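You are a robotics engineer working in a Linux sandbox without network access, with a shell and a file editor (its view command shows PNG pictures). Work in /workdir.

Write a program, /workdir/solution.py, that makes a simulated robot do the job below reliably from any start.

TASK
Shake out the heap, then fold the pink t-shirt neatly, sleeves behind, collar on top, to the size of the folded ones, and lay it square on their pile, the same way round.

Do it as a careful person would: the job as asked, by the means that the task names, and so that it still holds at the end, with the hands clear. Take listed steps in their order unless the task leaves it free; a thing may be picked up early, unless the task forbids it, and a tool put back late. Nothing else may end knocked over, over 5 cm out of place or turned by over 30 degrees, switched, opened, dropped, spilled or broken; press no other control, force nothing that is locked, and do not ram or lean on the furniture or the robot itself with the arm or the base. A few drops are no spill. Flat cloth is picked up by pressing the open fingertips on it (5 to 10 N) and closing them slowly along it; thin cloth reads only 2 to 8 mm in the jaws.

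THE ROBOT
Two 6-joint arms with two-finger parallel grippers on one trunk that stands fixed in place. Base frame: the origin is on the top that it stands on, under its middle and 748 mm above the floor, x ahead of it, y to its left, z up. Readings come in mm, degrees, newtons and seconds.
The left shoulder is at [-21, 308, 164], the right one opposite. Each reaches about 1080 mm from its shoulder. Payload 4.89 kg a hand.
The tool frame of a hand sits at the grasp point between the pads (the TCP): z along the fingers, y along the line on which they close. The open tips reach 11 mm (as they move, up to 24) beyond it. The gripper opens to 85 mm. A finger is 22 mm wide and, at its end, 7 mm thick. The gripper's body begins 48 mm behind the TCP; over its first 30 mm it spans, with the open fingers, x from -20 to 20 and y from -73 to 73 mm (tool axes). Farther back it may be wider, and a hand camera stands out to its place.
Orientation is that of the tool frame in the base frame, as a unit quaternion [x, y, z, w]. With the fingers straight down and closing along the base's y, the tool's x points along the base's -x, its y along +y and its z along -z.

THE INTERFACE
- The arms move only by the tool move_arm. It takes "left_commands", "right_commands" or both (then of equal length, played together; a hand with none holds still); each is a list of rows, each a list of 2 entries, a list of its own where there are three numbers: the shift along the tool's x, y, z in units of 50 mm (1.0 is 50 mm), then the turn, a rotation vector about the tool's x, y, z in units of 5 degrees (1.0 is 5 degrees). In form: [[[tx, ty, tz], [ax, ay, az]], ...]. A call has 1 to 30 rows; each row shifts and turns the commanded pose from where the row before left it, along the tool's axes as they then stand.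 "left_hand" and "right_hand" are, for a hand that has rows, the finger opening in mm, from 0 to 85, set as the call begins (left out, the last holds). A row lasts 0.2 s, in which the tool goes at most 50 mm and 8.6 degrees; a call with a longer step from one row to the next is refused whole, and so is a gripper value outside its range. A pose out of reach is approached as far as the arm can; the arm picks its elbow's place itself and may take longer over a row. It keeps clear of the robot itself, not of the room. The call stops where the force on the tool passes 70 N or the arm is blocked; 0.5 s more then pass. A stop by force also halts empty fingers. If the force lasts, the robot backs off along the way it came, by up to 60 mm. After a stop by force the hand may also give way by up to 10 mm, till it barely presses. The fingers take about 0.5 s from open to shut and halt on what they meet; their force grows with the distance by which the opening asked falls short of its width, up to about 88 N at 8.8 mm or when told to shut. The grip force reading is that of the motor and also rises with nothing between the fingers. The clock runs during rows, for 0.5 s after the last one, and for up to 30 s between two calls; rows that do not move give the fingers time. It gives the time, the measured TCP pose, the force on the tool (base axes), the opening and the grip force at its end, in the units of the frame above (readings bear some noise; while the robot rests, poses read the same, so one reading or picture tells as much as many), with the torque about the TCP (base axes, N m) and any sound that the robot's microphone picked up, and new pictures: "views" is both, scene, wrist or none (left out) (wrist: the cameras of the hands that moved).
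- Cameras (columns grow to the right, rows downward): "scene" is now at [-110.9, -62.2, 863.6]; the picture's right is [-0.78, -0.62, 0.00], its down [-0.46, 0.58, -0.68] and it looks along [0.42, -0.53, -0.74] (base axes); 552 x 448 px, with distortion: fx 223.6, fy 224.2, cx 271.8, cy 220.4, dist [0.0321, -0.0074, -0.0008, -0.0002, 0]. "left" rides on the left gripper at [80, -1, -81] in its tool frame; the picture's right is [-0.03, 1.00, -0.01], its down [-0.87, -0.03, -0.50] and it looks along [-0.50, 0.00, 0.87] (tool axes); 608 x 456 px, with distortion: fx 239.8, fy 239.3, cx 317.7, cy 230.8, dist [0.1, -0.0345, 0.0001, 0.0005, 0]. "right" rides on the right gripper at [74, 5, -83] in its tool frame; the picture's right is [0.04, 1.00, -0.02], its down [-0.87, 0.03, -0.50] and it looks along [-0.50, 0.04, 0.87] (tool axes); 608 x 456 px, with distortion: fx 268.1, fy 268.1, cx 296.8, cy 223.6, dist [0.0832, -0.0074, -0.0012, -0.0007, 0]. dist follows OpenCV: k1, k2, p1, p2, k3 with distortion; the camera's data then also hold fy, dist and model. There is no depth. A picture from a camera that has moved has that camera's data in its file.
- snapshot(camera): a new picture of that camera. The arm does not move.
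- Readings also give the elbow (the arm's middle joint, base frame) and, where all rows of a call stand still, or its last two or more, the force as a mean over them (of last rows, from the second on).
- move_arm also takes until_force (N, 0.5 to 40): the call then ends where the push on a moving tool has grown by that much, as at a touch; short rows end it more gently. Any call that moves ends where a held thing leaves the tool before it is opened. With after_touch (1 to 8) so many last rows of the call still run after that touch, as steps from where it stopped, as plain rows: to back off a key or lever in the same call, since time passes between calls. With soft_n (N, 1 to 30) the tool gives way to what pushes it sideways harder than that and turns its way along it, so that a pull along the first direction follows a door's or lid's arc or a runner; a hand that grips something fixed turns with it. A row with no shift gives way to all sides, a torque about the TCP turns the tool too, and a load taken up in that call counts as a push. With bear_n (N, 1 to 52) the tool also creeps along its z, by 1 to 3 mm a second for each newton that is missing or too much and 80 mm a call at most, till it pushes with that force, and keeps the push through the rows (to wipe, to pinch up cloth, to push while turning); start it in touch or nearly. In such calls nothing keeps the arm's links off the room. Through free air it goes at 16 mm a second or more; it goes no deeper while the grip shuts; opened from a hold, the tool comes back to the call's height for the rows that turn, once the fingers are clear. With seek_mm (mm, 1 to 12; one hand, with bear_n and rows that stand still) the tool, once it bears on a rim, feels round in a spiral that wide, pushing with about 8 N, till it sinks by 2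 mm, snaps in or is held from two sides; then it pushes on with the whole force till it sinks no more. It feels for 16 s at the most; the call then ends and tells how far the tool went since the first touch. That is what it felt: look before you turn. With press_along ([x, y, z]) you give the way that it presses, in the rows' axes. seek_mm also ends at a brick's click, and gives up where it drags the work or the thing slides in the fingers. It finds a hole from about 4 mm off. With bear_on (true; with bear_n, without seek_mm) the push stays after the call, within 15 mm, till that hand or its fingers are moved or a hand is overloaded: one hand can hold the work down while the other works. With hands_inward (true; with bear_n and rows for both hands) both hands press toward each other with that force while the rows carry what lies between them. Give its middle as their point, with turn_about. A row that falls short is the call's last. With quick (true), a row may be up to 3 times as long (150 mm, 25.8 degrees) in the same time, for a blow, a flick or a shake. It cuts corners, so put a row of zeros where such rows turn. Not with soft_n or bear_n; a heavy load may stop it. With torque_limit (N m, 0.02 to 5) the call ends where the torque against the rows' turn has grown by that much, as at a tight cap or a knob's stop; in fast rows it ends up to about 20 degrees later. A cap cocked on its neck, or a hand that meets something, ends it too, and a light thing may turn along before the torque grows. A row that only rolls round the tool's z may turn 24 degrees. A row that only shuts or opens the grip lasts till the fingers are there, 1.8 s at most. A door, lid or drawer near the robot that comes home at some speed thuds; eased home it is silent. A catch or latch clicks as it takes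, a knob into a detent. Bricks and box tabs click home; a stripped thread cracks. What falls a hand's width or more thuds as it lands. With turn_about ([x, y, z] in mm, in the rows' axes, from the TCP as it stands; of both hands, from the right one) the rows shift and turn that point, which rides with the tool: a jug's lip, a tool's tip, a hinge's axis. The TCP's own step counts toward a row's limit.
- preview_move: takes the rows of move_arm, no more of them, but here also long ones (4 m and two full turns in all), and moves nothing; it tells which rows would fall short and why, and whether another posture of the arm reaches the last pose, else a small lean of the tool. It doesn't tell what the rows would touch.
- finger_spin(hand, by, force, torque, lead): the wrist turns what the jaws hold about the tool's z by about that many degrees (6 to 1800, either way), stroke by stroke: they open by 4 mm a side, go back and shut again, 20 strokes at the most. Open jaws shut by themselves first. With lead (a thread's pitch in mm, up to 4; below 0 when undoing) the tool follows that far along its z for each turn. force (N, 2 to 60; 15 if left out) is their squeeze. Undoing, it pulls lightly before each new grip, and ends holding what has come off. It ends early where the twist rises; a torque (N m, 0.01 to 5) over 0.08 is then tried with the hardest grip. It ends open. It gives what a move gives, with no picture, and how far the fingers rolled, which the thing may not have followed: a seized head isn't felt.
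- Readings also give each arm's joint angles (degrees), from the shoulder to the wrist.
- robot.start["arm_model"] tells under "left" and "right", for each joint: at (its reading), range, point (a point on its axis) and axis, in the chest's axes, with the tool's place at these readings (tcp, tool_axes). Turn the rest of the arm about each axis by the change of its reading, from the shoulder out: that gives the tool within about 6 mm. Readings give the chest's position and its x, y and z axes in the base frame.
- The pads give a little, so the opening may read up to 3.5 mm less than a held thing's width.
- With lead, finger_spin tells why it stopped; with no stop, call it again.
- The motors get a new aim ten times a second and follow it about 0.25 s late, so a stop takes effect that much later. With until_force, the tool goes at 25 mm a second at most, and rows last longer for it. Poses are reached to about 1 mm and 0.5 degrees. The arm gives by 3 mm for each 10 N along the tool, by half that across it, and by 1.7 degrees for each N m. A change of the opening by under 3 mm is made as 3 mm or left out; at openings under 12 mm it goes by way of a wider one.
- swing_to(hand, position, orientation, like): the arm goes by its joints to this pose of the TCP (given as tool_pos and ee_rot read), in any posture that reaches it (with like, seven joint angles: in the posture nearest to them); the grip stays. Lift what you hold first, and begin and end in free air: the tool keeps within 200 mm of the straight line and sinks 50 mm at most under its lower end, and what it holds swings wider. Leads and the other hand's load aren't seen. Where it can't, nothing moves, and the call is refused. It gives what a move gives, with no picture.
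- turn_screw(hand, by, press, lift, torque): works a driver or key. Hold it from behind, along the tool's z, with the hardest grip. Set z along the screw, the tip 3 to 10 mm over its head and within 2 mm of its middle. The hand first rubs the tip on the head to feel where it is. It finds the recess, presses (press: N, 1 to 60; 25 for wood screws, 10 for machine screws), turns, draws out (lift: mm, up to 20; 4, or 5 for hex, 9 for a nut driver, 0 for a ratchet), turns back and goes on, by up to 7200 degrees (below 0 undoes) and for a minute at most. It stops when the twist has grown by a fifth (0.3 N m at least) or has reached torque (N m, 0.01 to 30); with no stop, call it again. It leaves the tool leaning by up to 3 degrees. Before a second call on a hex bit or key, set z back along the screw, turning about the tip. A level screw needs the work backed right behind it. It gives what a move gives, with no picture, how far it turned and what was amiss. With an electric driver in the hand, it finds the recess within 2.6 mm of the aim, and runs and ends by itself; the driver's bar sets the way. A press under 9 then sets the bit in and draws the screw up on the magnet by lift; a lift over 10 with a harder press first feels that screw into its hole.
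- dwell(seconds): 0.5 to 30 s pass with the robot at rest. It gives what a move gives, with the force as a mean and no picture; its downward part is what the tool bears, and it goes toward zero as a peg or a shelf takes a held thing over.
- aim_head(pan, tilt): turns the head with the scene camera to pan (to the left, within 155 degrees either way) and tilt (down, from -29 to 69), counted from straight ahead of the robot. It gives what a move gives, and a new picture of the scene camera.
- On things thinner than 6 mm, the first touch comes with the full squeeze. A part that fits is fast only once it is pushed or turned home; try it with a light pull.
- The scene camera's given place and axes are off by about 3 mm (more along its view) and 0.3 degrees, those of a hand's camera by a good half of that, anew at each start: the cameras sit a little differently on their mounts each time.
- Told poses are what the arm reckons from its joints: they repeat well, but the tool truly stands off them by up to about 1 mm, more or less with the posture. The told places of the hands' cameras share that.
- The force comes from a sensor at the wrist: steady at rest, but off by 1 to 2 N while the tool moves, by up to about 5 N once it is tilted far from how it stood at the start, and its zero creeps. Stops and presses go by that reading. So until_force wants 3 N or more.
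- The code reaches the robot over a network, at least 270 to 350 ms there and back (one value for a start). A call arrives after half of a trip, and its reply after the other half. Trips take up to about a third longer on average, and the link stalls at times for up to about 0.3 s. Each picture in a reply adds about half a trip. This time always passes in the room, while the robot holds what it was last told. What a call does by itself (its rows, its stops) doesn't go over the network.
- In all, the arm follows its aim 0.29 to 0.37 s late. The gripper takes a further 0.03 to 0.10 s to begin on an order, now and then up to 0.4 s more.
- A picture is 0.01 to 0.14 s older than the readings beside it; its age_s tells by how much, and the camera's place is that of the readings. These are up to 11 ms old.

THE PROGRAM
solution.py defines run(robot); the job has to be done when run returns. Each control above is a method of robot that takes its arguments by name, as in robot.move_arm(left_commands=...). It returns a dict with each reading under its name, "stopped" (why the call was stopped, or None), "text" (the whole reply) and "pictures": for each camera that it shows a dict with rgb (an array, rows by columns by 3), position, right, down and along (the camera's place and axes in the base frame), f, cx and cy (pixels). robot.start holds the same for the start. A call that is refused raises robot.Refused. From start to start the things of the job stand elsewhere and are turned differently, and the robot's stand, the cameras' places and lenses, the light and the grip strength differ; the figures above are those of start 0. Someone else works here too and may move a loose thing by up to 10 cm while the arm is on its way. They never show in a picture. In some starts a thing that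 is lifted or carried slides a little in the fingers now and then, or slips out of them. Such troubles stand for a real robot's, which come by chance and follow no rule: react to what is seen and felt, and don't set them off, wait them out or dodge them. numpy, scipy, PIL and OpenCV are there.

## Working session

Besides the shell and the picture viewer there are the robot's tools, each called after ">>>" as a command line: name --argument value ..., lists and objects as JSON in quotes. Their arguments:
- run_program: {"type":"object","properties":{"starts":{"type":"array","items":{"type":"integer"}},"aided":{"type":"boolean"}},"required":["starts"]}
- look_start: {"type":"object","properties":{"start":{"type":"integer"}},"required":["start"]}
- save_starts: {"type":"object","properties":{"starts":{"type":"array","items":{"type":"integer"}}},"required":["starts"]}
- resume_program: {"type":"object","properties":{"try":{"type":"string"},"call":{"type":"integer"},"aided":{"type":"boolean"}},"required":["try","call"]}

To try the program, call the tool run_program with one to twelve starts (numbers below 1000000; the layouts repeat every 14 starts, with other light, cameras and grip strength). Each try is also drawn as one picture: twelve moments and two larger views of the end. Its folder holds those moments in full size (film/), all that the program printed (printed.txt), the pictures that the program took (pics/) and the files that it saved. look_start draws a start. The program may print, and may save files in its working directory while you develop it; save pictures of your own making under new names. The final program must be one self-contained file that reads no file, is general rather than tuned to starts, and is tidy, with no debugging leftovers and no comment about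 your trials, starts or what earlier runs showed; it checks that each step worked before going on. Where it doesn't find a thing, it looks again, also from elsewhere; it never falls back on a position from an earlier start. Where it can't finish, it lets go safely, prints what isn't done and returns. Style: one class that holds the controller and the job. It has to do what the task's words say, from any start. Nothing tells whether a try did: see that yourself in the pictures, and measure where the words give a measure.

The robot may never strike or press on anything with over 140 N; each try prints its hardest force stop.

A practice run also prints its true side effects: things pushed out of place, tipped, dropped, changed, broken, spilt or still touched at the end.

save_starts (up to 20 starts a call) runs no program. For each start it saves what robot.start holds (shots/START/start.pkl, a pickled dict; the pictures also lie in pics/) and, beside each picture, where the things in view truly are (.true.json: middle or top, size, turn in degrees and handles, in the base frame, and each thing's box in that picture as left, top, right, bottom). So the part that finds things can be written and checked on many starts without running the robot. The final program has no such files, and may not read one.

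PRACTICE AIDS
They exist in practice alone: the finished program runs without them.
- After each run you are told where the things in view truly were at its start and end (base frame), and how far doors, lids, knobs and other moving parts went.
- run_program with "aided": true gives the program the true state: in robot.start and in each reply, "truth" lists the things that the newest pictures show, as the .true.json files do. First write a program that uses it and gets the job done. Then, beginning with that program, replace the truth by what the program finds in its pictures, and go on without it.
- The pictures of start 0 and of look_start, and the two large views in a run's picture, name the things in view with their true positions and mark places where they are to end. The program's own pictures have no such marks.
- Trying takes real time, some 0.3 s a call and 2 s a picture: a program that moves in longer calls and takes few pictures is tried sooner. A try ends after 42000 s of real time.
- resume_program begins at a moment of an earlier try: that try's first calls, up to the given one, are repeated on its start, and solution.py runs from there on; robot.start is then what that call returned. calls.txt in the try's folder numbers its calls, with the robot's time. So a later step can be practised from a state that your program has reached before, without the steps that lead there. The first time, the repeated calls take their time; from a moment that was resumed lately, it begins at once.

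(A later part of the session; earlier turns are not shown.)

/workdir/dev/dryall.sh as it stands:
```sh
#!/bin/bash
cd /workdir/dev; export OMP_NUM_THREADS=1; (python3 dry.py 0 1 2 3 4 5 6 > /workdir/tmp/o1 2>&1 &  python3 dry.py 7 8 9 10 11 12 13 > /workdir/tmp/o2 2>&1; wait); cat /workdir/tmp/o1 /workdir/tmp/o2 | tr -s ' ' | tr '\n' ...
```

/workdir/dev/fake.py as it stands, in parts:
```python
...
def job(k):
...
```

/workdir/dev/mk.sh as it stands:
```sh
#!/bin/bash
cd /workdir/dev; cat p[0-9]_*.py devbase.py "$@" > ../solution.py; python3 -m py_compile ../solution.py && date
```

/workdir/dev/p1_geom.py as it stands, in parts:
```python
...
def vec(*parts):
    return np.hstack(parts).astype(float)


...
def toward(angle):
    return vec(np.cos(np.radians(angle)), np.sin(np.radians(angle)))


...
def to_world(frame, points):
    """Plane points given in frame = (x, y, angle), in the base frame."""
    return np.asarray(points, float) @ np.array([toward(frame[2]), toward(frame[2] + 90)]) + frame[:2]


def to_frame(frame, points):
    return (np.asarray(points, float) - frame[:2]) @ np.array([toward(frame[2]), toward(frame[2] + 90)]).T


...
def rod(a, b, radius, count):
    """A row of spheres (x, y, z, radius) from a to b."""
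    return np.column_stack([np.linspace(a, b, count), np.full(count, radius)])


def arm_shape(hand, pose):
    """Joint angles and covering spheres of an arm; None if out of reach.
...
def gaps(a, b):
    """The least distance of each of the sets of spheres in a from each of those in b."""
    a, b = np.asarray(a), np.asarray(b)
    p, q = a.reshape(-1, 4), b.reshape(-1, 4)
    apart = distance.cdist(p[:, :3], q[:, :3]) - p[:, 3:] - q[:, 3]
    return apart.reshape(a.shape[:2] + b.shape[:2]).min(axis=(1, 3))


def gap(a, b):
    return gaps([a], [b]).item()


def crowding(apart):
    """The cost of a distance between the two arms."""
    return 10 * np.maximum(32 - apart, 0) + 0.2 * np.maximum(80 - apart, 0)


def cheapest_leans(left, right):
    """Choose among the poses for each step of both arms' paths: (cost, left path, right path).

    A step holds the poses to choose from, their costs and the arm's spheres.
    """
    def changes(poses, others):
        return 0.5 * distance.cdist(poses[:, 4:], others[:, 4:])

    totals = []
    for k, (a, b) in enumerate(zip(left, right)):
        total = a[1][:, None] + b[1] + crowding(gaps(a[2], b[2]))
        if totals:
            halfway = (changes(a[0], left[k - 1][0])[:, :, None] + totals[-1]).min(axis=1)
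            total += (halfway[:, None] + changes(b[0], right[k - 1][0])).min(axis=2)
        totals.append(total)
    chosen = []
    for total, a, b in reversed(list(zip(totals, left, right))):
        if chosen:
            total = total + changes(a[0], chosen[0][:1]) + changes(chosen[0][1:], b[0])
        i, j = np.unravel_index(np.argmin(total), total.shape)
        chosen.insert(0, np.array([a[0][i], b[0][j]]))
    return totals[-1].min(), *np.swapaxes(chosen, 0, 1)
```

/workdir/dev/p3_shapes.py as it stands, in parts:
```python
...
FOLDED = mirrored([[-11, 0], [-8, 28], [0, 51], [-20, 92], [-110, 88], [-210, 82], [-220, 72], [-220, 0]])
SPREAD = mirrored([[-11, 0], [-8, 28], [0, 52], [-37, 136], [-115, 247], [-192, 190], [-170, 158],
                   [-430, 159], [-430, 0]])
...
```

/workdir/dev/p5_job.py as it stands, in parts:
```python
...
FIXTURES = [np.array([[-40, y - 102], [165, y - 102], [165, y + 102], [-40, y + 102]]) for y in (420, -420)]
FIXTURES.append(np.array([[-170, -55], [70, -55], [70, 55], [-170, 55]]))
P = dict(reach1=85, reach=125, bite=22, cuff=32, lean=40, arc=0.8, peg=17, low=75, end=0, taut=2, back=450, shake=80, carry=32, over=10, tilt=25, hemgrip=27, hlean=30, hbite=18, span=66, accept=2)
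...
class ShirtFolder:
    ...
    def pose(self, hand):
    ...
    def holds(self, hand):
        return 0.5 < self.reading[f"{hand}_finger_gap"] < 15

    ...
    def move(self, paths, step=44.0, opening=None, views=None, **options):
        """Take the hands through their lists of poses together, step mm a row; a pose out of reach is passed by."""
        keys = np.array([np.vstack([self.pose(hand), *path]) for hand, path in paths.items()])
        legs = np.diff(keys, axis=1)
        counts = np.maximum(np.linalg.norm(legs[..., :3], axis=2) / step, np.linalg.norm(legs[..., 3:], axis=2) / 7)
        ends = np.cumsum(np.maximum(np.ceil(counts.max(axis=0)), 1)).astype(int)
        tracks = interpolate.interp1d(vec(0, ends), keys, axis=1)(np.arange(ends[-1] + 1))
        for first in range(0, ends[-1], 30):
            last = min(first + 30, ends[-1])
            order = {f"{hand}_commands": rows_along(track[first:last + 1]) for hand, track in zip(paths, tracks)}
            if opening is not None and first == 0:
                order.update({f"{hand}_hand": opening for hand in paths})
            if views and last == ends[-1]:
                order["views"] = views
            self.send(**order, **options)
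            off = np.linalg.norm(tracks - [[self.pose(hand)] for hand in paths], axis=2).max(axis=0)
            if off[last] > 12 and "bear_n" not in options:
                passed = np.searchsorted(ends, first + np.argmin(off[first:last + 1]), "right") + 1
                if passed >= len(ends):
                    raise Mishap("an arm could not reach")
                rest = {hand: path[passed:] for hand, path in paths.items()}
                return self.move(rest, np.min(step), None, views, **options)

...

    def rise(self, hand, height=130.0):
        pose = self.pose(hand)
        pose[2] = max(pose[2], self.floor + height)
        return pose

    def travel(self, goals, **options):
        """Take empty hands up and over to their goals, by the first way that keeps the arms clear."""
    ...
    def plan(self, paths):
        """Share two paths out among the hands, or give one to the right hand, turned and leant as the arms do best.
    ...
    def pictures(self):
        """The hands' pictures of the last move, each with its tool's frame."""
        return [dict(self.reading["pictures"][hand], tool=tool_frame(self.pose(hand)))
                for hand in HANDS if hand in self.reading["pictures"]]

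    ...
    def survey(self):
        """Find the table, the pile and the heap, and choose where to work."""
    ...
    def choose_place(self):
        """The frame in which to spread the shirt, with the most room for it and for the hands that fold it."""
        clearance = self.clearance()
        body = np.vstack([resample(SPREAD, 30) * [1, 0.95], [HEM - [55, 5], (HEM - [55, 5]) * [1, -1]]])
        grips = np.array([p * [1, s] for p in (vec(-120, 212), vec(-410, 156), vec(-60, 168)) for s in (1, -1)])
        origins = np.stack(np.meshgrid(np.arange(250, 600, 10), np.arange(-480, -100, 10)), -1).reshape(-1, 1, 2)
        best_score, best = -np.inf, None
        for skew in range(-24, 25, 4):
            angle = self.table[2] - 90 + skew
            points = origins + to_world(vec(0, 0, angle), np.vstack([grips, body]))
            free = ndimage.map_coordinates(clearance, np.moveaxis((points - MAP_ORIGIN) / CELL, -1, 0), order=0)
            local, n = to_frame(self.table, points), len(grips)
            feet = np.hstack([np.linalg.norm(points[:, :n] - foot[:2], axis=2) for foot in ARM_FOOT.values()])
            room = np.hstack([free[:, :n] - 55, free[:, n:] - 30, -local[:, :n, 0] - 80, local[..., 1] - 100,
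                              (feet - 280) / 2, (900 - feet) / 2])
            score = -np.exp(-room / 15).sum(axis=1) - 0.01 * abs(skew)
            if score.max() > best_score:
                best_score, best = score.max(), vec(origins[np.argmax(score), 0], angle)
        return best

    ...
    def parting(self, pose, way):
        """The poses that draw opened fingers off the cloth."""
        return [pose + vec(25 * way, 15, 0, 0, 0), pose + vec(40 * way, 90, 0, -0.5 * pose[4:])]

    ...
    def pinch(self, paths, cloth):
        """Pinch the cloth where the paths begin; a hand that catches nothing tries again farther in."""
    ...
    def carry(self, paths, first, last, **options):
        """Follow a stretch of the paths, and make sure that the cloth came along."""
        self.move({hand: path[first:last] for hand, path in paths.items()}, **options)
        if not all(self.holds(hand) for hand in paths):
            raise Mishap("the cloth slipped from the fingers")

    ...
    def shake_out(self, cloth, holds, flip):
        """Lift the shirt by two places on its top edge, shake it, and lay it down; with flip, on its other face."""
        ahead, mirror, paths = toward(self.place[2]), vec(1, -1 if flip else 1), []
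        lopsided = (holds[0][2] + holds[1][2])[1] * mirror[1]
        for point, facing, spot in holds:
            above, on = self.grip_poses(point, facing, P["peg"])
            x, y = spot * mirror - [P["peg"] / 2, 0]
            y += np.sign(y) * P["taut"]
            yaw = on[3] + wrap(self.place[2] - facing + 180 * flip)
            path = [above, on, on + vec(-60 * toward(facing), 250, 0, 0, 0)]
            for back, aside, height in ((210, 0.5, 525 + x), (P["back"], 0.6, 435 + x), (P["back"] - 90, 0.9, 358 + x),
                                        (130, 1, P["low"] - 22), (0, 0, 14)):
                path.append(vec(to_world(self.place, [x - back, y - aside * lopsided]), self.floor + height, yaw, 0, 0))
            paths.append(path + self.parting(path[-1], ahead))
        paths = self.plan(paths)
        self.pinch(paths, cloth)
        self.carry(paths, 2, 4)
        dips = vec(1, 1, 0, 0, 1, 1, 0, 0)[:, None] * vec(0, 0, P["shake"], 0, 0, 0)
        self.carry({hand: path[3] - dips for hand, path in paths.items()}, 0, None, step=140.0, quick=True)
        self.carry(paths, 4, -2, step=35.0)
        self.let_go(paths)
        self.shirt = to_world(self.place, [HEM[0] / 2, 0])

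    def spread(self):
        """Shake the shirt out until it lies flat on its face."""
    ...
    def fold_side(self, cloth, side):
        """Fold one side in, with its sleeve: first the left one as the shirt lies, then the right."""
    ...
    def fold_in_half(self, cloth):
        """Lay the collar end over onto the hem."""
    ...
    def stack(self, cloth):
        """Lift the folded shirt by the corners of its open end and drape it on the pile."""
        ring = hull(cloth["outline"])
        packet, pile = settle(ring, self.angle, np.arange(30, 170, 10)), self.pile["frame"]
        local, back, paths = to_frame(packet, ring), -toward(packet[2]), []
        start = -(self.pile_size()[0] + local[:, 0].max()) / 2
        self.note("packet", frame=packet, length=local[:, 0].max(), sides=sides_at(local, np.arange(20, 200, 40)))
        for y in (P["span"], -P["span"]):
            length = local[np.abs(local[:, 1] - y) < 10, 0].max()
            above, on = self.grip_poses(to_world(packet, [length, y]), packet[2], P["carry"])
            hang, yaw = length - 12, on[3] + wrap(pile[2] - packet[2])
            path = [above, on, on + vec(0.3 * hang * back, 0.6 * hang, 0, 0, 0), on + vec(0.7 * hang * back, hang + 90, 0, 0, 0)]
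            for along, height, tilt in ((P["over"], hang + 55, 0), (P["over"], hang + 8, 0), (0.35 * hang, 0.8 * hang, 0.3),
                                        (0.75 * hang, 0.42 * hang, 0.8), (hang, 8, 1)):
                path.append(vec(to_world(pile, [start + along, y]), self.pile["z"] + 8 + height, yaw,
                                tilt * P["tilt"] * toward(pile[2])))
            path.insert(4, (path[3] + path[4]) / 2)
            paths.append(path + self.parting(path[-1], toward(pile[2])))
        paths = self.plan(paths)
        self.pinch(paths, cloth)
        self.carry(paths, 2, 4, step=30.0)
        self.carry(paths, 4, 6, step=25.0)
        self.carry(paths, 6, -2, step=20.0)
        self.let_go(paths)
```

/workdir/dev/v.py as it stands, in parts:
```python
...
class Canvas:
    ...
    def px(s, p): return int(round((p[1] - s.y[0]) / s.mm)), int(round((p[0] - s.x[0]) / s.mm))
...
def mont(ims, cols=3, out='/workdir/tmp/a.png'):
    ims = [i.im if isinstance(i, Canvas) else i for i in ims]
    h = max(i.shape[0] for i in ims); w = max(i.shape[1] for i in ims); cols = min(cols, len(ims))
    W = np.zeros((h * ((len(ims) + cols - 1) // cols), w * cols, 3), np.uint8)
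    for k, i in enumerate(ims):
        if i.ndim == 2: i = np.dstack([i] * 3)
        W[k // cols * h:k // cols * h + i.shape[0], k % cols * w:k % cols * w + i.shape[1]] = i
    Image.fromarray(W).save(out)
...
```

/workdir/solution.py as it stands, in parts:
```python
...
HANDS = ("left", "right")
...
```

```bash
cd /workdir/dev && python3 - <<'EOF'
s=open('p1_geom.py').read()
s=s[:s.index("def cheapest_leans")]+'''def cheapest_leans(left, right):
    """Choose among the poses for each step of both arms' paths: (cost, left path, right path).

    A step holds the poses to choose from, the wanted one first, their costs and the arm's spheres.
    """
    def changes(steps, k):
        return 0.4 * distance.cdist(*(poses - poses[0] for poses, _, _ in (steps[k], steps[k - 1])))

    totals = []
    for k, (a, b) in enumerate(zip(left, right)):
        totals.append(a[1][:, None] + b[1] + crowding(gaps(a[2], b[2])))
        if k:
            halfway = (changes(left, k)[:, :, None] + totals[k - 1]).min(axis=1)
            totals[k] += (halfway[:, None] + changes(right, k)).min(axis=2)
    chosen, onward = [], 0
    for k in reversed(range(len(totals))):
        i, j = np.unravel_index(np.argmin(totals[k] + onward), totals[k].shape)
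        chosen.insert(0, (left[k][0][i], right[k][0][j]))
        onward = changes(left, k)[i][:, None] + changes(right, k)[j]
    return totals[-1].min(), *np.swapaxes(chosen, 0, 1)
'''
open('p1_geom.py','w').write(s)
s=open('p5_job.py').read()
s=s.replace('''        ends = np.cumsum(np.maximum(np.ceil(counts.max(axis=0)), 1)).astype(int)
        tracks = interpolate.interp1d(vec(0, ends), keys, axis=1)(np.arange(ends[-1] + 1))
        for first in range(0, ends[-1], 30):
            last = min(first + 30, ends[-1])
''','''        ends = np.cumsum(np.maximum(counts.max(axis=0), 1))
        rows = int(np.ceil(ends[-1]))
        times = np.linspace(0, ends[-1], rows + 1)
        tracks = interpolate.interp1d(vec(0, ends), keys, axis=1)(times)
        for first in range(0, rows, 30):
            last = min(first + 30, rows)
''').replace("if views and last == ends[-1]:","if views and last == rows:").replace('np.searchsorted(ends, first + np.argmin(off[first:last + 1]), "right")','np.searchsorted(ends, times[first + np.argmin(off[first:last + 1])], "right")')
s=s.replace('''            paths.append(path + self.parting(path[-1], ahead))
        paths = self.plan(paths)
        self.pinch(paths, cloth)
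        self.carry(paths, 2, 4)
''','''            path[2:4] = np.linspace(path[2], path[3], 4)
            paths.append(path + self.parting(path[-1], ahead))
        paths = self.plan(paths)
        self.pinch(paths, cloth)
        self.carry(paths, 2, 6)
''').replace("path[3] - dips","path[5] - dips").replace("self.carry(paths, 4, -2, step=35.0)","self.carry(paths, 6, -2, step=35.0)")
s=s.replace("            path.insert(4, (path[3] + path[4]) / 2)\n","            path[3:5] = np.linspace(path[3], path[4], 4)\n").replace("self.carry(paths, 4, 6, step=25.0)","self.carry(paths, 4, 7, step=25.0)").replace("self.carry(paths, 6, -2, step=20.0)","self.carry(paths, 7, -2, step=20.0)")
s=s.replace("np.hstack([free[:, :n] - 55, free[:, n:] - 30, -local[:, :n, 0] - 80,","np.hstack([free[:, :n] - 50, free[:, n:] - 20, -local[:, :n, 0] - 90,")
open('p5_job.py','w').write(s)
EOF
cat > t4.py <<'EOF'
from fake import *
ims=[]
for k in (6,11,5,3,2,1,8,13):
    j,heap=job(k); f=j.choose_place()
    im=np.full((330,420,3),255,np.uint8); px=lambda p:np.round(np.column_stack([(p[:,1]+700)/3,(p[:,0]+200)/3])).astype(np.int32)
    for poly,c in [(to_world(j.table,[[0,0],[0,1100],[-780,1100],[-780,0]]),(0,0,0)),(to_world(f,SPREAD),(255,0,100)),(to_world(j.pile['frame'],FOLDED),(180,160,0))]+[(p,(90,90,90)) for p in FIXTURES]:
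        cv2.polylines(im,[px(np.array(poly,float))],True,c,1,cv2.LINE_AA)
    cv2.putText(im,f"{k} door {-to_frame(j.table,to_world(f,[[-110,228],[-405,159]]))[:,0].round()}",(5,12),0,.45,(0,0,0)); ims.append(im)
mont(ims,4)
EOF
python3 t4.py; V=1 END=1 python3 dry.py 5 1 | cut -c1-150 | grep -A18 "plan stack"
```

```text
   plan stack 928
[[412 163 116 -27   0   0 529 103 116 153   0   0]
 [412 163   0 -27   0   0 529 103   0 153   0   0]
 [385 110 120 -27  -9   5 502  50 120 153   9  -5]
 [348  38 290 -27  -9   5 466 -22 290 153   9  -5]
 [234  82 289 -34  -8   6 342   9 289 146   8  -6]
 [121 126 288 -41  -8   7 218  40 288 139   8  -7]
 [  7 170 287 -48  -7   7  94  71 287 132   7  -7]
 [  7 170 240 -48  -7   7  94  71 240 132   7  -7]
 [ 52 209 192 -48  -4   3 139 111 192 132  12  -3]
 [112 263 116 -48   5 -18 199 164 116 132  22   6]
 [149 296  40 -48  63  26 236 197  40 132  25   9]
 [168 312  55 -48  51  23 255 213  55 132  25   9]
 [179 322 130 -48   3 -12 266 223 130 132  16   1]]
   WARN carry stack 27 -3 ('left', array([131.6, 280.3,  75.1, -48.5,  35.9,   5.4]), array([ -4.6, -29.5, 147.8,  82.2,  87.6, -53.8]))
   WARN let_go stack 20 25 ('left', array([172.7, 316.7,  88.6, -48.5,  29.4,   7.6]), array([-16. , -33.5, 146.1,  82.2,  90.8, -64.3]))
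  time 4
start 1 [205.4 224.8   1.1] [ 330.  -220.  -106.8]
   plan fold 93
--
   plan stack 549
[[390 190 116 -17 -10   3 516 152 116 163   0   0]
 [390 190   0 -17 -10   3 516 152   0 163   0   0]
 [372 133 120 -17 -10   3 499  95 120 163   7  -7]
 [349  56 290 -17 -10   3 476  18 290 163   7  -7]
 [232 133 289 -41 -10   2 317  64 289 139   8  -7]
 [115 210 288 -65 -10   1 159 109 288 115   4  -9]
 [ -2 287 287 -89 -10   0   1 155 287  91   0 -10]
 [ -2 287 240 -89 -10   0   1 155 240  91   0 -10]
 [ 58 288 192 -89 -10 -11  61 156 192  91   8 -10]
 [138 290 116 -89  38 -10 141 158 116  91  20 -10]
 [188 290  40 -89  30   9 191 159  40  91  25 -10]
 [213 291  55 -89  30   9 216 159  55  91  25 -10]
 [228 291 130 -89  17   9 231 159 130  91  13 -10]]
   WARN carry stack 36 37 ('left', array([100. , 288.8, 152.2, -88.9,  15.1, -10.2]), array([ 18.5, -50.5, 140.5,  72.4,  94.8, -69.6]))
  time 3
```

View /workdir/tmp/a.png

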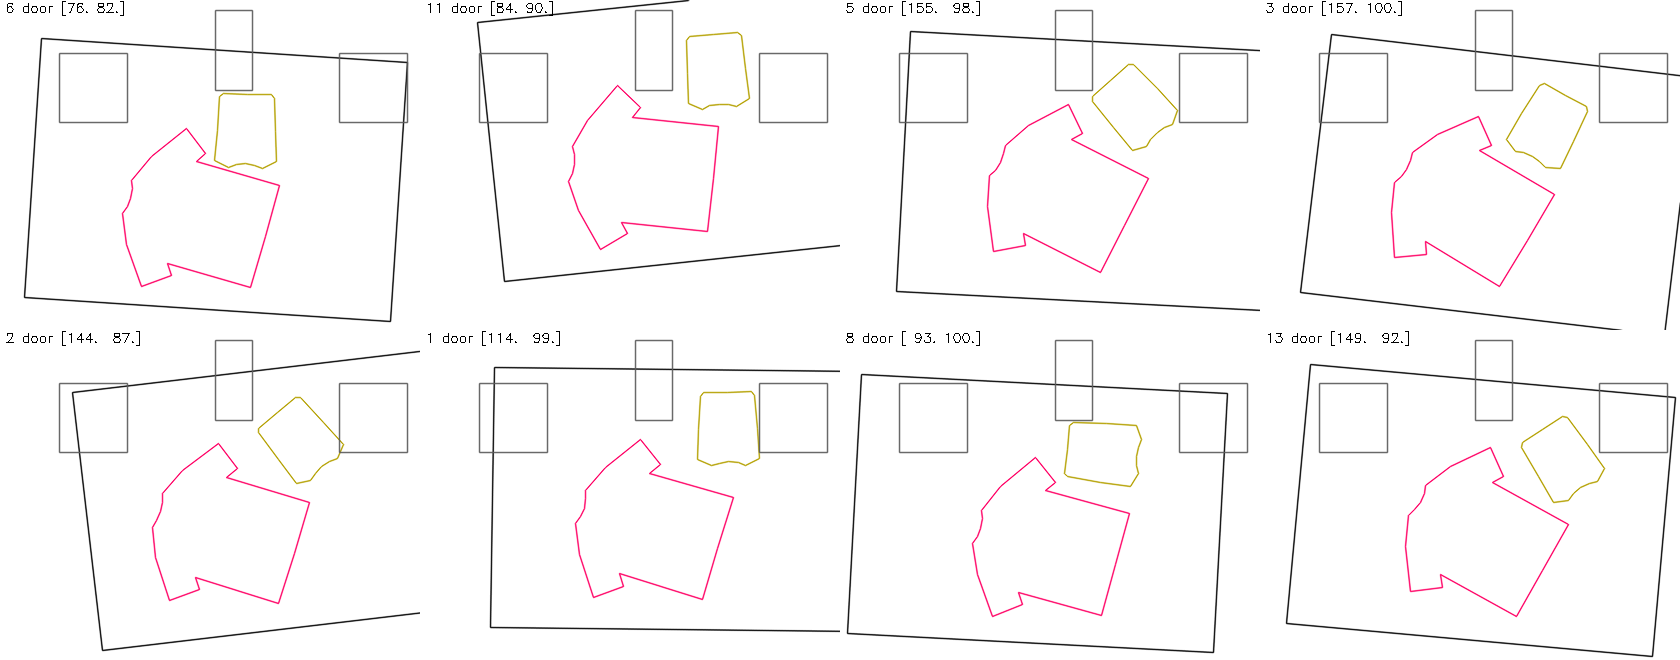

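```bash
cd /workdir/dev && cat > t5.py <<'EOF'
from fake import *
def terms(pose):
    sh=arm_shape('left',pose)
    if sh is None: return None
    j,inner,outer=sh
    return gap(outer[11:],inner[:-3]),gap(rod(pose[:3],pose[:3]*[1,1,0],36,12),inner[4:6]),j
for p in ([58,288,192,-89],[100,289,155,-89],[138,290,116,-89],[170,290,70,-89],[112,263,116,-48],[132,280,75,-48],[149,296,40,-48]):
    print(p,'  columns lean_x -10..60; self/cloth, e=elbow>156')
    for ly in (20,10,0,-10,-20,-30,-40):
        row=[]
        for lx in range(-10,61,10):
            t=terms(vec(p,lx,ly))
            row.append('    -    ' if t is None else f"{t[0]:4.0f}/{t[1]:3.0f}{'e' if t[2][2]>156 else 's' if t[2][1]<-60 else ' '}")
        print(f'{ly:4d}',''.join(row))
EOF
python3 t5.py
```

```text
[58, 288, 192, -89]   columns lean_x -10..60; self/cloth, e=elbow>156
  20     -        -        -        -     -11/ 17s -48/-17  -61/-32  -60/-44 
  10     -        -        -        -     -52/-36s -54/-54  -52/-62  -51/-67 
   0    4/-16s    -     -39/-80s -40/-81s -41/-81  -43/-81  -44/-81  -47/-81 
 -10   30/ 11   13/-11   -3/-30  -16/-48  -23/-60  -28/-67  -32/-71  -35/-74 
 -20   42/ 20   29/  4   18/-10   10/-20   -1/-33   -9/-44  -16/-52  -21/-58 
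 -30   48/ 25   39/ 13   30/  1   22/ -9   15/-17    7/-25   -1/-34   -7/-42 
 -40   51/ 29   46/ 18   38/  8   31/ -1   24/ -9   18/-16   12/-21    5/-29 
[100, 289, 155, -89]   columns lean_x -10..60; self/cloth, e=elbow>156
  20     -        -        -     -35/  0s -57/-53  -75/-73  -76/-82  -70/-85 
  10     -        -        -     -70/-74s -72/-85  -64/-83  -57/-79  -51/-76 
   0     -     -58/-67s -48/-61s -43/-59  -39/-58  -36/-58  -34/-57  -32/-57 
 -10   26/ 18s  12/  1    4/-10   -3/-19   -8/-27  -11/-32  -12/-36  -13/-39 
 -20   41/ 32   32/ 18   23/  7   18/ -1   14/ -8   11/-12    7/-17    4/-22 
 -30   44/ 40   45/ 29   37/ 18   31/ 10   26/  3   23/ -3   20/ -7   18/-11 
 -40   47/ 45   48/ 35   47/ 26   41/ 18   36/ 11   32/  5   28/  0   25/ -4 
[138, 290, 116, -89]   columns lean_x -10..60; self/cloth, e=elbow>156
  20     -        -        -     -85/-50s -56/-52  -42/-47  -30/-42  -21/-38 
  10     -        -     -77/-53s -44/-43  -30/-35  -19/-30  -12/-27   -5/-24 
   0     -     -36/-14s -20/-11s  -5/-10    0/-10    4/ -9    8/ -9   12/ -9 
 -10   14/ 41s  10/ 30   15/ 23   23/ 19   27/ 15   27/ 12   27/  9   28/  6 
 -20   34/ 58   43/ 47   44/ 38   44/ 32   43/ 27   42/ 24   42/ 21   43/ 19 
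 -30   54/ 67   61/ 57   61/ 49   57/ 42   54/ 37   53/ 32   52/ 29   51/ 26 
 -40   63/ 72   64/ 64   66/ 57   67/ 50   64/ 44   62/ 39   60/ 35   58/ 32 
[170, 290, 70, -89]   columns lean_x -10..60; self/cloth, e=elbow>156
  20     -        -     -75/ -5s -49/ -0  -19/  6    6/ 12   26/ 16   34/ 20 
  10     -     -85/ -5s -50/  9s -21/ 18    3/ 23   25/ 27   41/ 29   47/ 31 
   0  -43/ 38e -26/ 41e  -8/ 42   10/ 43   27/ 43   45/ 43   57/ 44   61/ 44 
 -10   14/ 79e  23/ 72   29/ 68   39/ 65   51/ 63   65/ 60   73/ 58   74/ 56 
 -20   30/ 94   46/ 86   59/ 80   65/ 75   74/ 72   83/ 69   84/ 67   85/ 65 
 -30   48/104   63/ 96   79/ 89   81/ 84   83/ 80   85/ 76   87/ 73   88/ 71 
 -40   68/109   79/102   81/ 96   83/ 91   85/ 86   87/ 82   89/ 79   90/ 76 
[112, 263, 116, -48]   columns lean_x -10..60; self/cloth, e=elbow>156
  20     -        -        -     -72/-36s -72/-49  -53/-50  -44/-49  -36/-47 
  10     -        -     -74/-50s -49/-45  -39/-41  -31/-39  -25/-37  -19/-36 
   0  -28/ 35s -19/  8s  -8/ -5   -6/-12   -7/-16   -5/-18   -3/-20   -1/-21 
 -10    3/ 57   10/ 43   19/ 32   28/ 19   22/ 10   19/  3   17/ -2   17/ -5 
 -20   30/ 68   36/ 56   44/ 46   51/ 38   45/ 31   40/ 22   36/ 15   33/ 10 
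 -30   54/ 74   60/ 64   67/ 55   63/ 47   59/ 41   57/ 36   52/ 30   47/ 23 
 -40   75/ 78   79/ 69   78/ 61   73/ 54   69/ 48   66/ 43   63/ 38   60/ 35 
[132, 280, 75, -48]   columns lean_x -10..60; self/cloth, e=elbow>156
  20     -        -        -     -77/ -9s -61/-12  -33/ -9   -8/ -7    4/ -5 
  10     -        -     -73/-11s -54/ -6  -28/ -2   -6/  1   10/  3   16/  4 
   0  -75/ 30e -58/ 21s -39/ 19  -20/ 17   -0/ 17   18/ 16   26/ 16   30/ 16 
 -10  -32/ 66e -24/ 55  -10/ 48    5/ 43   22/ 37   38/ 33   43/ 30   44/ 28 
 -20   -2/ 79    5/ 69   16/ 61   29/ 55   44/ 50   58/ 47   59/ 44   58/ 40 
 -30   24/ 86   31/ 77   41/ 70   52/ 63   65/ 58   70/ 54   69/ 51   69/ 48 
 -40   48/ 91   55/ 83   64/ 76   71/ 70   72/ 65   73/ 60   74/ 57   75/ 54 
[149, 296, 40, -48]   columns lean_x -10..60; self/cloth, e=elbow>156
  20     -        -     -86/ 40e -67/ 23e -41/ 25  -13/ 28   12/ 31   35/ 33 
  10     -        -     -65/ 24e -42/ 30e -16/ 35    8/ 38   30/ 40   49/ 41 
   0     -     -61/ 44e -41/ 47e -19/ 49    4/ 50   26/ 51   47/ 51   63/ 51 
 -10  -41/ 82e -34/ 74e -18/ 70e   0/ 68   21/ 66   41/ 65   61/ 63   65/ 62 
 -20  -14/ 96e  -7/ 88e   5/ 82   21/ 77   39/ 74   58/ 72   67/ 70   67/ 68 
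 -30   10/104   17/ 97   29/ 90   43/ 85   59/ 81   68/ 78   69/ 75   69/ 73 
 -40   34/109   41/103   51/ 97   64/ 92   69/ 87   70/ 84   70/ 80   71/ 78 
```

```bash
cd /workdir/dev && python3 - <<'EOF'
s=open('p5_job.py').read()
a=s.index('            for along, height, tilt in ((P["over"]'); b=s.index("            path[3:5] = np.linspace")
s=s[:a]+'''            drape = [vec(to_world(pile, [start + hang * s * (1.3 - 0.3 * s) + P["over"] * (1 - s), y]),
                         self.pile["z"] + 16 + hang * (1 - s) * (1 + 0.3 * s), yaw, s * P["tilt"] * toward(pile[2]))
                     for s in np.linspace(0, 1, 8)]
            path[3:] = [*np.linspace(path[3], drape[0] + vec(0, 0, 45, 0, 0, 0), 5), *drape]
'''+s[s.index("            paths.append(path + self.parting(path[-1], toward(pile[2])))"):]
s=s.replace("self.carry(paths, 4, 7, step=25.0)","self.carry(paths, 4, 8, step=25.0)").replace("self.carry(paths, 7, -2, step=20.0)","self.carry(paths, 8, -2, step=20.0)")
s=s.replace("pose + vec(40 * way, 90, 0, -0.5 * pose[4:])","pose + vec(45 * way, 115, 0, -0.5 * pose[4:])").replace("def rise(self, hand, height=130.0)","def rise(self, hand, height=120.0)")
open('p5_job.py','w').write(s)
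EOF
./dryall.sh | cut -c1-330;  V=1 END=1 python3 dry.py 5 1 | cut -c1-150 | grep -A18 "plan stack" | awk 'NR%20>7 || NR%20==1'
```

```text
start 0 [213.7 168.5 -9.4] [ 300. -230. -112.]; draw_out 0; shake_out 92; shake_out 52; fold 11; fold 71; WARN pinch fold 8 188 ('right', ([137.7, -40.9, 82.5, 68. , -0. , 0. ]), ([ 58.2, -6.5, 134. , 127.5, 90. , -9.8])); fold 87; stack 184; time 10;
start 1 [205.4 224.8 1.1] [ 330. -220. -106.8]; draw_out 0; shake_out 84; shake_out 37; fold 12; fold 0; fold 93; stack 289; WARN carry stack 1 41 ('left', ([159. , 289.9, 89.8, -88.9, 27.9, -3.1]), ([ 2.4, -30.8, 144.7, 85.8, 91.8, -86. ])); time 10;
start 2 [216.1 270.6 39.6] [ 340. -230. -107.2]; draw_out 4; shake_out 85; shake_out 36; fold 11; fold 0; fold 99; stack 460; WARN carry stack 4 32 ('left', ([156.9, 307.2, 51.5, -50.4, 29.3, -6.2]), ([ 1.5, -25.6, 149.2, 94.1, 95.2, -47.5])); WARN let_go stack 3 32 ('left', ([161.7, 311.3, 40. , -50.4, 32.6, -0.2]), ([ -5.8, -2
start 3 [277.5 109.7 -28.3] [ 300. -270. -120.8]; draw_out 0; shake_out 125; shake_out 70; fold 11; fold 0; fold 100; stack 163; time 11;
start 4 [208.7 210.4 -3.8] [ 310. -230. -108.2]; draw_out 0; shake_out 85; shake_out 44; fold 11; fold 40; WARN pinch fold 5 196 ('right', ([135.7, -51.9, 82.5, 71.8, -0. , 0. ]), ([ 57.5, -8.3, 135.5, 127.2, 90. , -14.3])); fold 98; stack 245; WARN carry stack 1 48 ('left', ([ 23.9, 277.6, 285.3, -90. , -9.9, 1. ]), ([ 63.9, -6
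start 5 [204.7 256.9 41.5] [ 280. -230. -117.]; draw_out 0; shake_out 100; shake_out 50; fold 12; fold 95; WARN pinch fold 9 147 ('right', ([134.8, -27.4, 82.5, 63. , 3. , 5.9]), ([ 59.9, -1.1, 127.3, 119.7, 90.4, -3.1])); fold 95; stack 488; WARN let_go stack 6 32 ('left', ([170.7, 315. , 75.3, -48.5, 26.6, -1.7]), ([ -5.5, -32
start 6 [301.3 34.9 -1.4] [ 390. -320. -105.8]; draw_out 0; shake_out 115; shake_out 72; fold 152; WARN travel pinch 2 183 ('right', ([ 647.1, -272.2, 116. , -105.8, -5.7, -20.2]), ([ -8. , 16.3, 106.7, 126. , 69.2, 98.3])); WARN pinch fold 2 190 ('right', ([ 647.1, -272.2, -0. , -105.7, -5.7, -20.2]), ([ -8. , 27.3, 112.5, 142.
start 7 [211.6 222.9 5.1] [ 320. -230. -107.8]; draw_out 0; shake_out 126; WARN carry shake_out 0 27 ; shake_out 44; fold 11; fold 0; fold 93; stack 269; WARN carry stack 4 39 ('left', ([134.2, 282.3, 126.7, -84.9, 6.6, -9.7]), ([ 20.6, -50.3, 145.1, 85.1, 96.8, -63.8])); time 10;
start 8 [178.3 199.1 84.4] [ 390. -290. -105.]; draw_out 0; shake_out 99; shake_out 38; fold 11; fold 0; fold 100; stack 306; WARN let_go stack 7 46 ('left', ([114.6, 225.5, 110.6, -5.6, -0.2, -2.2]), ([ 36. , -49.6, 148.7, 98. , 91.9, 30.4])); time 12;
start 9 [223.8 216.1 2.3] [ 320. -230. -108.2]; draw_out 0; shake_out 85; shake_out 45; fold 11; fold 0; fold 93; stack 225; WARN carry stack 2 43 ('left', ([102.5, 277.3, 176.8, -87.7, 5. , -8.5]), ([ 26.3, -55.2, 138.5, 75. , 95.4, -61. ])); time 11;
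start 10 [210.9 183.4 8.4] [ 320. -240. -107.8]; draw_out 0; shake_out 124; WARN carry shake_out 0 27 ; shake_out 41; fold 11; fold 0; fold 95; stack 173; time 10;
start 11 [121.6 196.7 4.6] [ 290. -250. -96.]; draw_out 14; shake_out 65; shake_out 84; fold 34; fold 8; fold 552; WARN pinch fold 8 27 ('left', ([ 362.1, -252.6, 12.7, -6. , 32.8, -3.4]), ([47.6, 55. , 54.2, 83.3, 68.8, 36.7])); WARN press pinch 8 27 ('left', ([ 362.1, -252.6, 0. , -6. , 32.8, -3.4]), ([47.6, 55.7, 54.8, 84.6, 
start 12 [152.8 164.1 -9.9] [ 310. -240. -104.2]; draw_out 0; shake_out 76; shake_out 36; fold 11; fold 0; fold 97; stack 211; time 10;
start 13 [281. 267.3 33.2] [ 310. -230. -119.2]; draw_out 0; shake_out 109; shake_out 38; fold 11; fold 0; fold 94; stack 168; time 12;
   plan stack 488
 [ 92 137 286 -43  -7   7 187  48 286 137   7  -7]
 [  7 170 285 -48  -7   7  94  71 285 132   7  -7]
 [  7 170 240 -48  -7   7  94  71 240 132   7  -7]
 [ 33 193 219 -48  -4  10 120  94 219 132   9  -5]
 [ 57 214 195 -48  -4   3 144 115 195 132  12  -3]
 [ 79 233 169 -48   1   0 166 135 169 132  15   0]
 [ 99 251 140 -48   4 -10 187 153 140 132  17   2]
 [117 268 109 -48   3 -19 205 169 109 132  20   4]
 [134 283  76 -48  23 -18 222 184  76 132  38 -10]
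 [149 296  40 -48  50   6 236 197  40 132  41  -8]
 [168 312  55 -48  33   1 255 213  55 132  33   1]
 [183 326 155 -48   3 -12 270 227 155 132  16   1]]
   plan stack 289
 [ 86 229 286 -71 -10   2 119 121 286 109   3  -9]
 [ -2 287 285 -89 -10   0   1 155 285  91   0 -10]
 [ -2 287 240 -89 -10   0   1 155 240  91   0 -10]
 [ 33 287 219 -89 -14 -11  35 155 219  91   4 -10]
 [ 65 288 195 -89 -11 -11  67 156 195  91   7 -10]
 [ 94 289 169 -89   1 -18  97 157 169  91  11 -21]
 [121 289 140 -89   4 -18 124 157 140  91  15 -21]
 [146 290 109 -89  23  -8 149 158 109  91  18 -10]
 [168 290  76 -89  31   1 171 158  76  91  22 -10]
 [188 290  40 -89  30   9 191 159  40  91  25 -10]
 [213 291  55 -89  30   9 216 159  55  91  25 -10]
 [233 291 155 -89  17   9 236 159 155  91  13 -10]]
```

```bash
cd /workdir/dev && python3 - <<'EOF'
s=open('p5_job.py').read()
s=s.replace("free[:, :n] - 50,","free[:, :n] - 62,")
s=s.replace('''        for skew in range(-24, 25, 4):
            angle = self.table[2] - 90 + skew
''','''        for angle in range(-123, -101, 3):
''').replace("- 0.01 * abs(skew)","- 0.01 * abs(angle + 108)")
open('p5_job.py','w').write(s)
EOF
./dryall.sh | sed "s/('[a-z]*', ([^)]*), ([^)]*))//g" | cut -c1-250
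cat > devbase.py <<'EOF'


import time, pickle, traceback
np.set_printoptions(precision=1, suppress=True, linewidth=200)
def say(*a):
    with open("log.txt", "a") as f:
        print(*a, file=f)
def short(v):
    if isinstance(v, dict): return {k: short(x) for k, x in v.items() if k not in ("mask", "outline", "paths", "seen")}
    if isinstance(v, (list, tuple)): return [short(x) for x in v]
    if isinstance(v, np.ndarray): return (v.round(2).tolist() if np.abs(np.nan_to_num(v)).max(initial=0) < 3 else np.nan_to_num(v).round(0).astype(int).tolist()) if v.size < 25 else f"<{len(v)}>"
    if isinstance(v, (float, np.floating)): return round(float(v), 2)
    if isinstance(v, np.generic): return v.item()
    return v
class Dev(ShirtFolder):
    n = 0
    t0 = time.time()
    def send(self, **order):
        hs = [h for h in HANDS if h + "_commands" in order]
        if any(self.holds(h) for h in hs) and not any(k in order for k in ("bear_n", "quick", "left_hand", "right_hand")): order["views"] = "wrist"
        before = self.reading
        try:
            ShirtFolder.send(self, **order)
        finally:
            self.n += self.reading is not before
            r = self.reading
            say(f"[{self.n} t={r['time_s']:.1f} real={time.time()-self.t0:.0f}] rows={len(order[hs[0]+'_commands'])}", {k: v for k, v in order.items() if "commands" not in k}, "STOP " + r["stopped"] if r["stopped"] else "")
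            for h in hs:
                say("    ", h, self.pose(h).round(0).astype(int).tolist(), "F", r[h + "_contact_force"], "gap", r[h + "_finger_gap"], r[h + "_finger_force"], "j", np.round(r[h + "_joint angles"]).astype(int).tolist())
            for line in r["text"].split("\n"):
                if line and not line.startswith(("time_s", "left_", "right_", "left joints allow", "right joints allow", "chest", "head pan")): say("     TEXT", line[:300])
            for t in r.get("truth", []) or []:
                f = lambda v: np.round(v).astype(int).tolist()
                if "pink" in t["name"]:
                    say("      T c", f(t["centre"]), "own", f(t.get("own_corners", [])), "neck", f(t.get("neck", [])), "open", t.get("lies_open"), "top", t["top_z"])
    def note(self, tag, **kw):
        say(f"NOTE {self.n} {tag}", short(kw))
        pics = self.pictures() if self.reading.get("pictures") else []
        state = {k: v for k, v in self.__dict__.items() if k not in ("robot", "reading")}
        if tag in ("look", "hover", "final", "pile"):
            pickle.dump({"kw": kw, "pics": pics, "state": state, "truth": self.reading.get("truth")}, open(f"n{self.n:03d}_{tag}.pkl", "wb"))
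    def view_pile(self):
        pics = ShirtFolder.view_pile(self)
        state = {k: v for k, v in self.__dict__.items() if k not in ("robot", "reading")}
        pickle.dump({"kw": {}, "pics": pics, "state": state, "truth": self.reading.get("truth")}, open(f"n{self.n:03d}_view.pkl", "wb"))
        return pics
    def head(self):
        try:
            self.robot.aim_head(pan=20, tilt=62); self.n += 1
        except self.robot.Refused: pass
    def which(self):
        tab = {0: [473, -103, 336, 418, -624, 413], 1: [398, -38, 344, 319, -472, 422], 2: [484, -58, 398, 274, -444, 364], 3: [386, -91, 392, 282, -429, 403], 4: [398, -44, 374, 346, -486, 362], 5: [307, -71, 449, 385, -533, 367], 6: [313, -38, 422, 341, -564, 436], 7: [477, -55, 402, 355, -489, 435], 8: [481, -13, 409, 367, -497, 400], 9: [308, -62, 407, 266, -438, 374], 10: [312, -20, 446, 279, -532, 347], 11: [311, -47, 396, 302, -423, 352], 12: [387, -87, 420, 367, -483, 370], 13: [308, -34, 429, 398, -557, 359], 14: [478, -47, 389, 401, -552, 415], 15: [484, -8, 423, 290, -416, 437], 16: [394, -58, 377, 347, -438, 412], 17: [312, -54, 411, 341, -441, 417], 18: [389, -62, 371, 354, -451, 446], 19: [558, -13, 348, 280, -425, 362]}
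        p = np.hstack([self.robot.start["pictures"][h]["position"] for h in HANDS])
        return min(tab, key=lambda k: np.abs(p - tab[k]).sum())
EOF
cat > x6.py <<'EOF'
def run(robot):
    j = Dev(robot)
    k = j.which()
    P.update({0: dict(reach1=70), 1: dict(reach1=100), 2: dict(reach1=70, tilt=10), 3: dict(reach=115), 4: dict(reach1=70, reach=115), 5: dict(),
              6: dict(), 7: dict(), 8: dict(reach1=100), 9: dict(reach1=55), 10: dict(reach=115), 11: dict()}[k])
    say(k, P)
    j.head()
    try:
        j.survey()
        cloth = j.spread()
        cloth = j.fold_side(cloth, 1)
        cloth = j.fold_side(cloth, -1)
        cloth = j.fold_in_half(cloth)
        j.stack(cloth)
        j.travel({"left": vec(350, 250, 430, -90, 0, 0), "right": vec(350, -50, 430, 90, 0, 0)})
        j.view_pile()
    except Exception:
        say(traceback.format_exc())
EOF
./mk.sh x6.py
```

```text
start 0 [213.7 168.5 -9.4] [ 310. -230. -111.]; draw_out 0; shake_out 91; shake_out 48; fold 11; fold 0; fold 91; stack 184; time 11;
start 1 [205.4 224.8 1.1] [ 320. -220. -108.]; draw_out 0; shake_out 86; shake_out 40; fold 11; fold 0; fold 92; stack 287; WARN carry stack 1 41 ; time 10;
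start 2 [216.1 270.6 39.6] [ 260. -230. -123.]; draw_out 4; shake_out 169; shake_out 181; WARN pinch shake_out 9 67 ; WARN carry shake_out 5 82 ; WARN let_go shake_out 3 36 ('left', ([ 139.5, -112.6, 58.4, -33. , 0. , -0. ]), ([ 67.1,
start 3 [277.5 109.7 -28.3] [ 290. -270. -123.]; draw_out 0; shake_out 161; WARN carry shake_out 0 28 ; shake_out 81; fold 12; fold 0; fold 112; stack 161; time 10;
start 4 [208.7 210.4 -3.8] [ 310. -230. -108.]; draw_out 0; shake_out 128; WARN carry shake_out 0 27 ; shake_out 43; fold 11; fold 42; WARN pinch fold 5 197 ; fold 93; stack 245; WARN carry stack 1 48 ; time 10;
start 5 [204.7 256.9 41.5] [ 320. -220. -111.]; draw_out 0; shake_out 93; shake_out 38; fold 11; fold 0; fold 95; stack 492; WARN let_go stack 6 32 ; time 12;
start 6 [301.3 34.9 -1.4] [ 380. -320. -108.]; draw_out 0; shake_out 104; shake_out 78; fold 16; fold 8; fold 249; WARN travel pinch 3 30 ; WARN pinch fold 3 34 ; WARN press pinch 3 34 ('right', ([ 448.1, -336.9, 0. , 162. ,
start 7 [211.6 222.9 5.1] [ 320. -220. -108.]; draw_out 0; shake_out 86; shake_out 40; fold 11; fold 0; fold 92; stack 268; WARN carry stack 4 39 ; time 11;
start 8 [178.3 199.1 84.4] [ 390. -290. -105.]; draw_out 0; shake_out 99; shake_out 38; fold 11; fold 0; fold 100; stack 306; WARN let_go stack 7 46 ; time 13;
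start 9 [223.8 216.1 2.3] [ 310. -220. -111.]; draw_out 0; shake_out 92; shake_out 42; fold 11; fold 28; WARN pinch fold 3 186 ; fold 95; stack 223; WARN carry stack 2 43 ; time 11;
start 10 [210.9 183.4 8.4] [ 320. -240. -108.]; draw_out 0; shake_out 128; WARN carry shake_out 0 27 ; shake_out 42; fold 11; fold 0; fold 94; stack 173; time 10;
start 11 [121.6 196.7 4.6] [ 260. -280. -102.]; draw_out 14; shake_out 99; WARN let_go shake_out 3 75 ; shake_out 155; fold 22; fold 0; fold 1117; WARN travel pinch 8 18 ; WARN pinch fold 17 13 ('right', ([ 331.5, -290.1, 17.
start 12 [152.8 164.1 -9.9] [ 310. -250. -105.]; draw_out 0; shake_out 86; shake_out 36; fold 11; fold 0; fold 144; stack 211; time 10;
start 13 [281. 267.3 33.2] [ 290. -230. -123.]; draw_out 0; shake_out 153; shake_out 41; fold 12; fold 0; fold 92; stack 164; time 12;
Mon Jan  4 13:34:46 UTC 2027
```

```bash
cd /workdir/dev && sed -i 's/(vec(-120, 212), vec(-410, 156), vec(-60, 168))/(vec(-5, 66), vec(-60, 168), vec(-120, 212), vec(-410, 156))/; s/range(-123, -101, 3)/range(-120, -95, 3)/; s/- 0.01 \* abs(angle + 108)/- 0.05 * abs(angle + 108)/; s|(feet - 280) / 2, (900 - feet) / 2\])|feet - 270, (900 - feet) / 2])|' p5_job.py && ./dryall.sh >/dev/null; cat > dsum.sh <<'EOF'
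cat /workdir/tmp/o1 /workdir/tmp/o2 | sed "s/('[a-z]*',.*//; s/ plan//; s/start \([0-9]*\) \[[^]]*\]/start \1/; s/shake_out/sh/; s/WARN/W/; s/time.*//" | tr -s ' ' | tr '\n' ';' | sed 's/start/\nstart/g' | cut -c1-220
EOF
sed -i 's/; cat \/workdir.*/; bash dsum.sh/' dryall.sh; bash dsum.sh; ./mk.sh x6.py
```

```text
start 0 [ 330. -210. -108.]; draw_out 0; sh 131; W carry sh 0 27 ; sh 32; fold 11; fold 0; fold 96; stack 186; ;
start 1 [ 320. -210. -108.]; draw_out 0; sh 136; W carry sh 0 27 ; sh 35; fold 11; fold 28; W pinch fold 3 190 ; fold 91; stack 287; W carry stack 1 41 ; ;
start 2 [ 290. -220. -117.]; draw_out 4; sh 102; sh 95; fold 12; fold 30; W pinch fold 4 175 ; fold 95; stack 453; W carry stack 4 32 ; W let_go stack 3 32 ; ;
start 3 [ 350. -260. -114.]; draw_out 0; sh 98; sh 40; fold 11; fold 0; fold 101; stack 166; ;
start 4 [ 310. -220. -108.]; draw_out 0; sh 86; sh 45; fold 11; fold 95; W pinch fold 10 194 ; fold 94; stack 249; W carry stack 2 48 ; ;
start 5 [ 320. -210. -111.]; draw_out 0; sh 95; sh 34; fold 11; fold 0; fold 93; stack 492; W let_go stack 6 32 ; ;
start 6 [ 380. -320. -108.]; draw_out 0; sh 104; sh 78; fold 16; fold 8; fold 249; W travel pinch 3 30 ; W pinch fold 3 34 ; W press pinch 3 34 ; W pinch fold 3 34 ; stack 151; ;
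start 7 [ 320. -210. -108.]; draw_out 0; sh 130; W carry sh 0 27 ; sh 35; fold 11; fold 28; W pinch fold 3 190 ; fold 91; stack 268; W carry stack 2 57 ; W carry stack 4 39 ; ;
start 8 [ 390. -290. -105.]; draw_out 0; sh 99; sh 38; fold 11; fold 0; fold 100; stack 306; W let_go stack 7 46 ; ;
start 9 [ 330. -220. -108.]; draw_out 0; sh 87; sh 36; fold 11; fold 0; fold 97; stack 225; W carry stack 2 43 ; ;
start 10 [ 340. -230. -105.]; draw_out 0; sh 85; sh 38; fold 11; fold 0; fold 95; stack 176; ;
start 11 [ 300. -240. -96.]; draw_out 14; sh 66; sh 54; fold 242; W travel pinch 5 208 ; W pinch fold 5 245 ; W press pinch 5 245 ; W pinch fold 5 245 ; fold 9; fold 346; W travel pinch 0 27 ; W pinch fold 0 17 ; stack 3
start 12 [ 320. -220. -105.]; draw_out 0; sh 88; sh 40; fold 11; fold 31; W pinch fold 4 201 ; fold 98; stack 210; ;
start 13 [ 310. -230. -120.]; draw_out 0; sh 110; sh 37; fold 12; fold 0; fold 91; stack 167; ;
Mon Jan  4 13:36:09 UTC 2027
```

```bash
cd /workdir/dev && sed -i 's/\[\[-170, -55\], \[70, -55\], \[70, 55\], \[-170, 55\]\]/[[-170, -55], [85, -55], [85, 55], [-170, 55]]/' p5_job.py && ./mk.sh x6.py
```

```text
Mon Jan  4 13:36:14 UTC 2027
```

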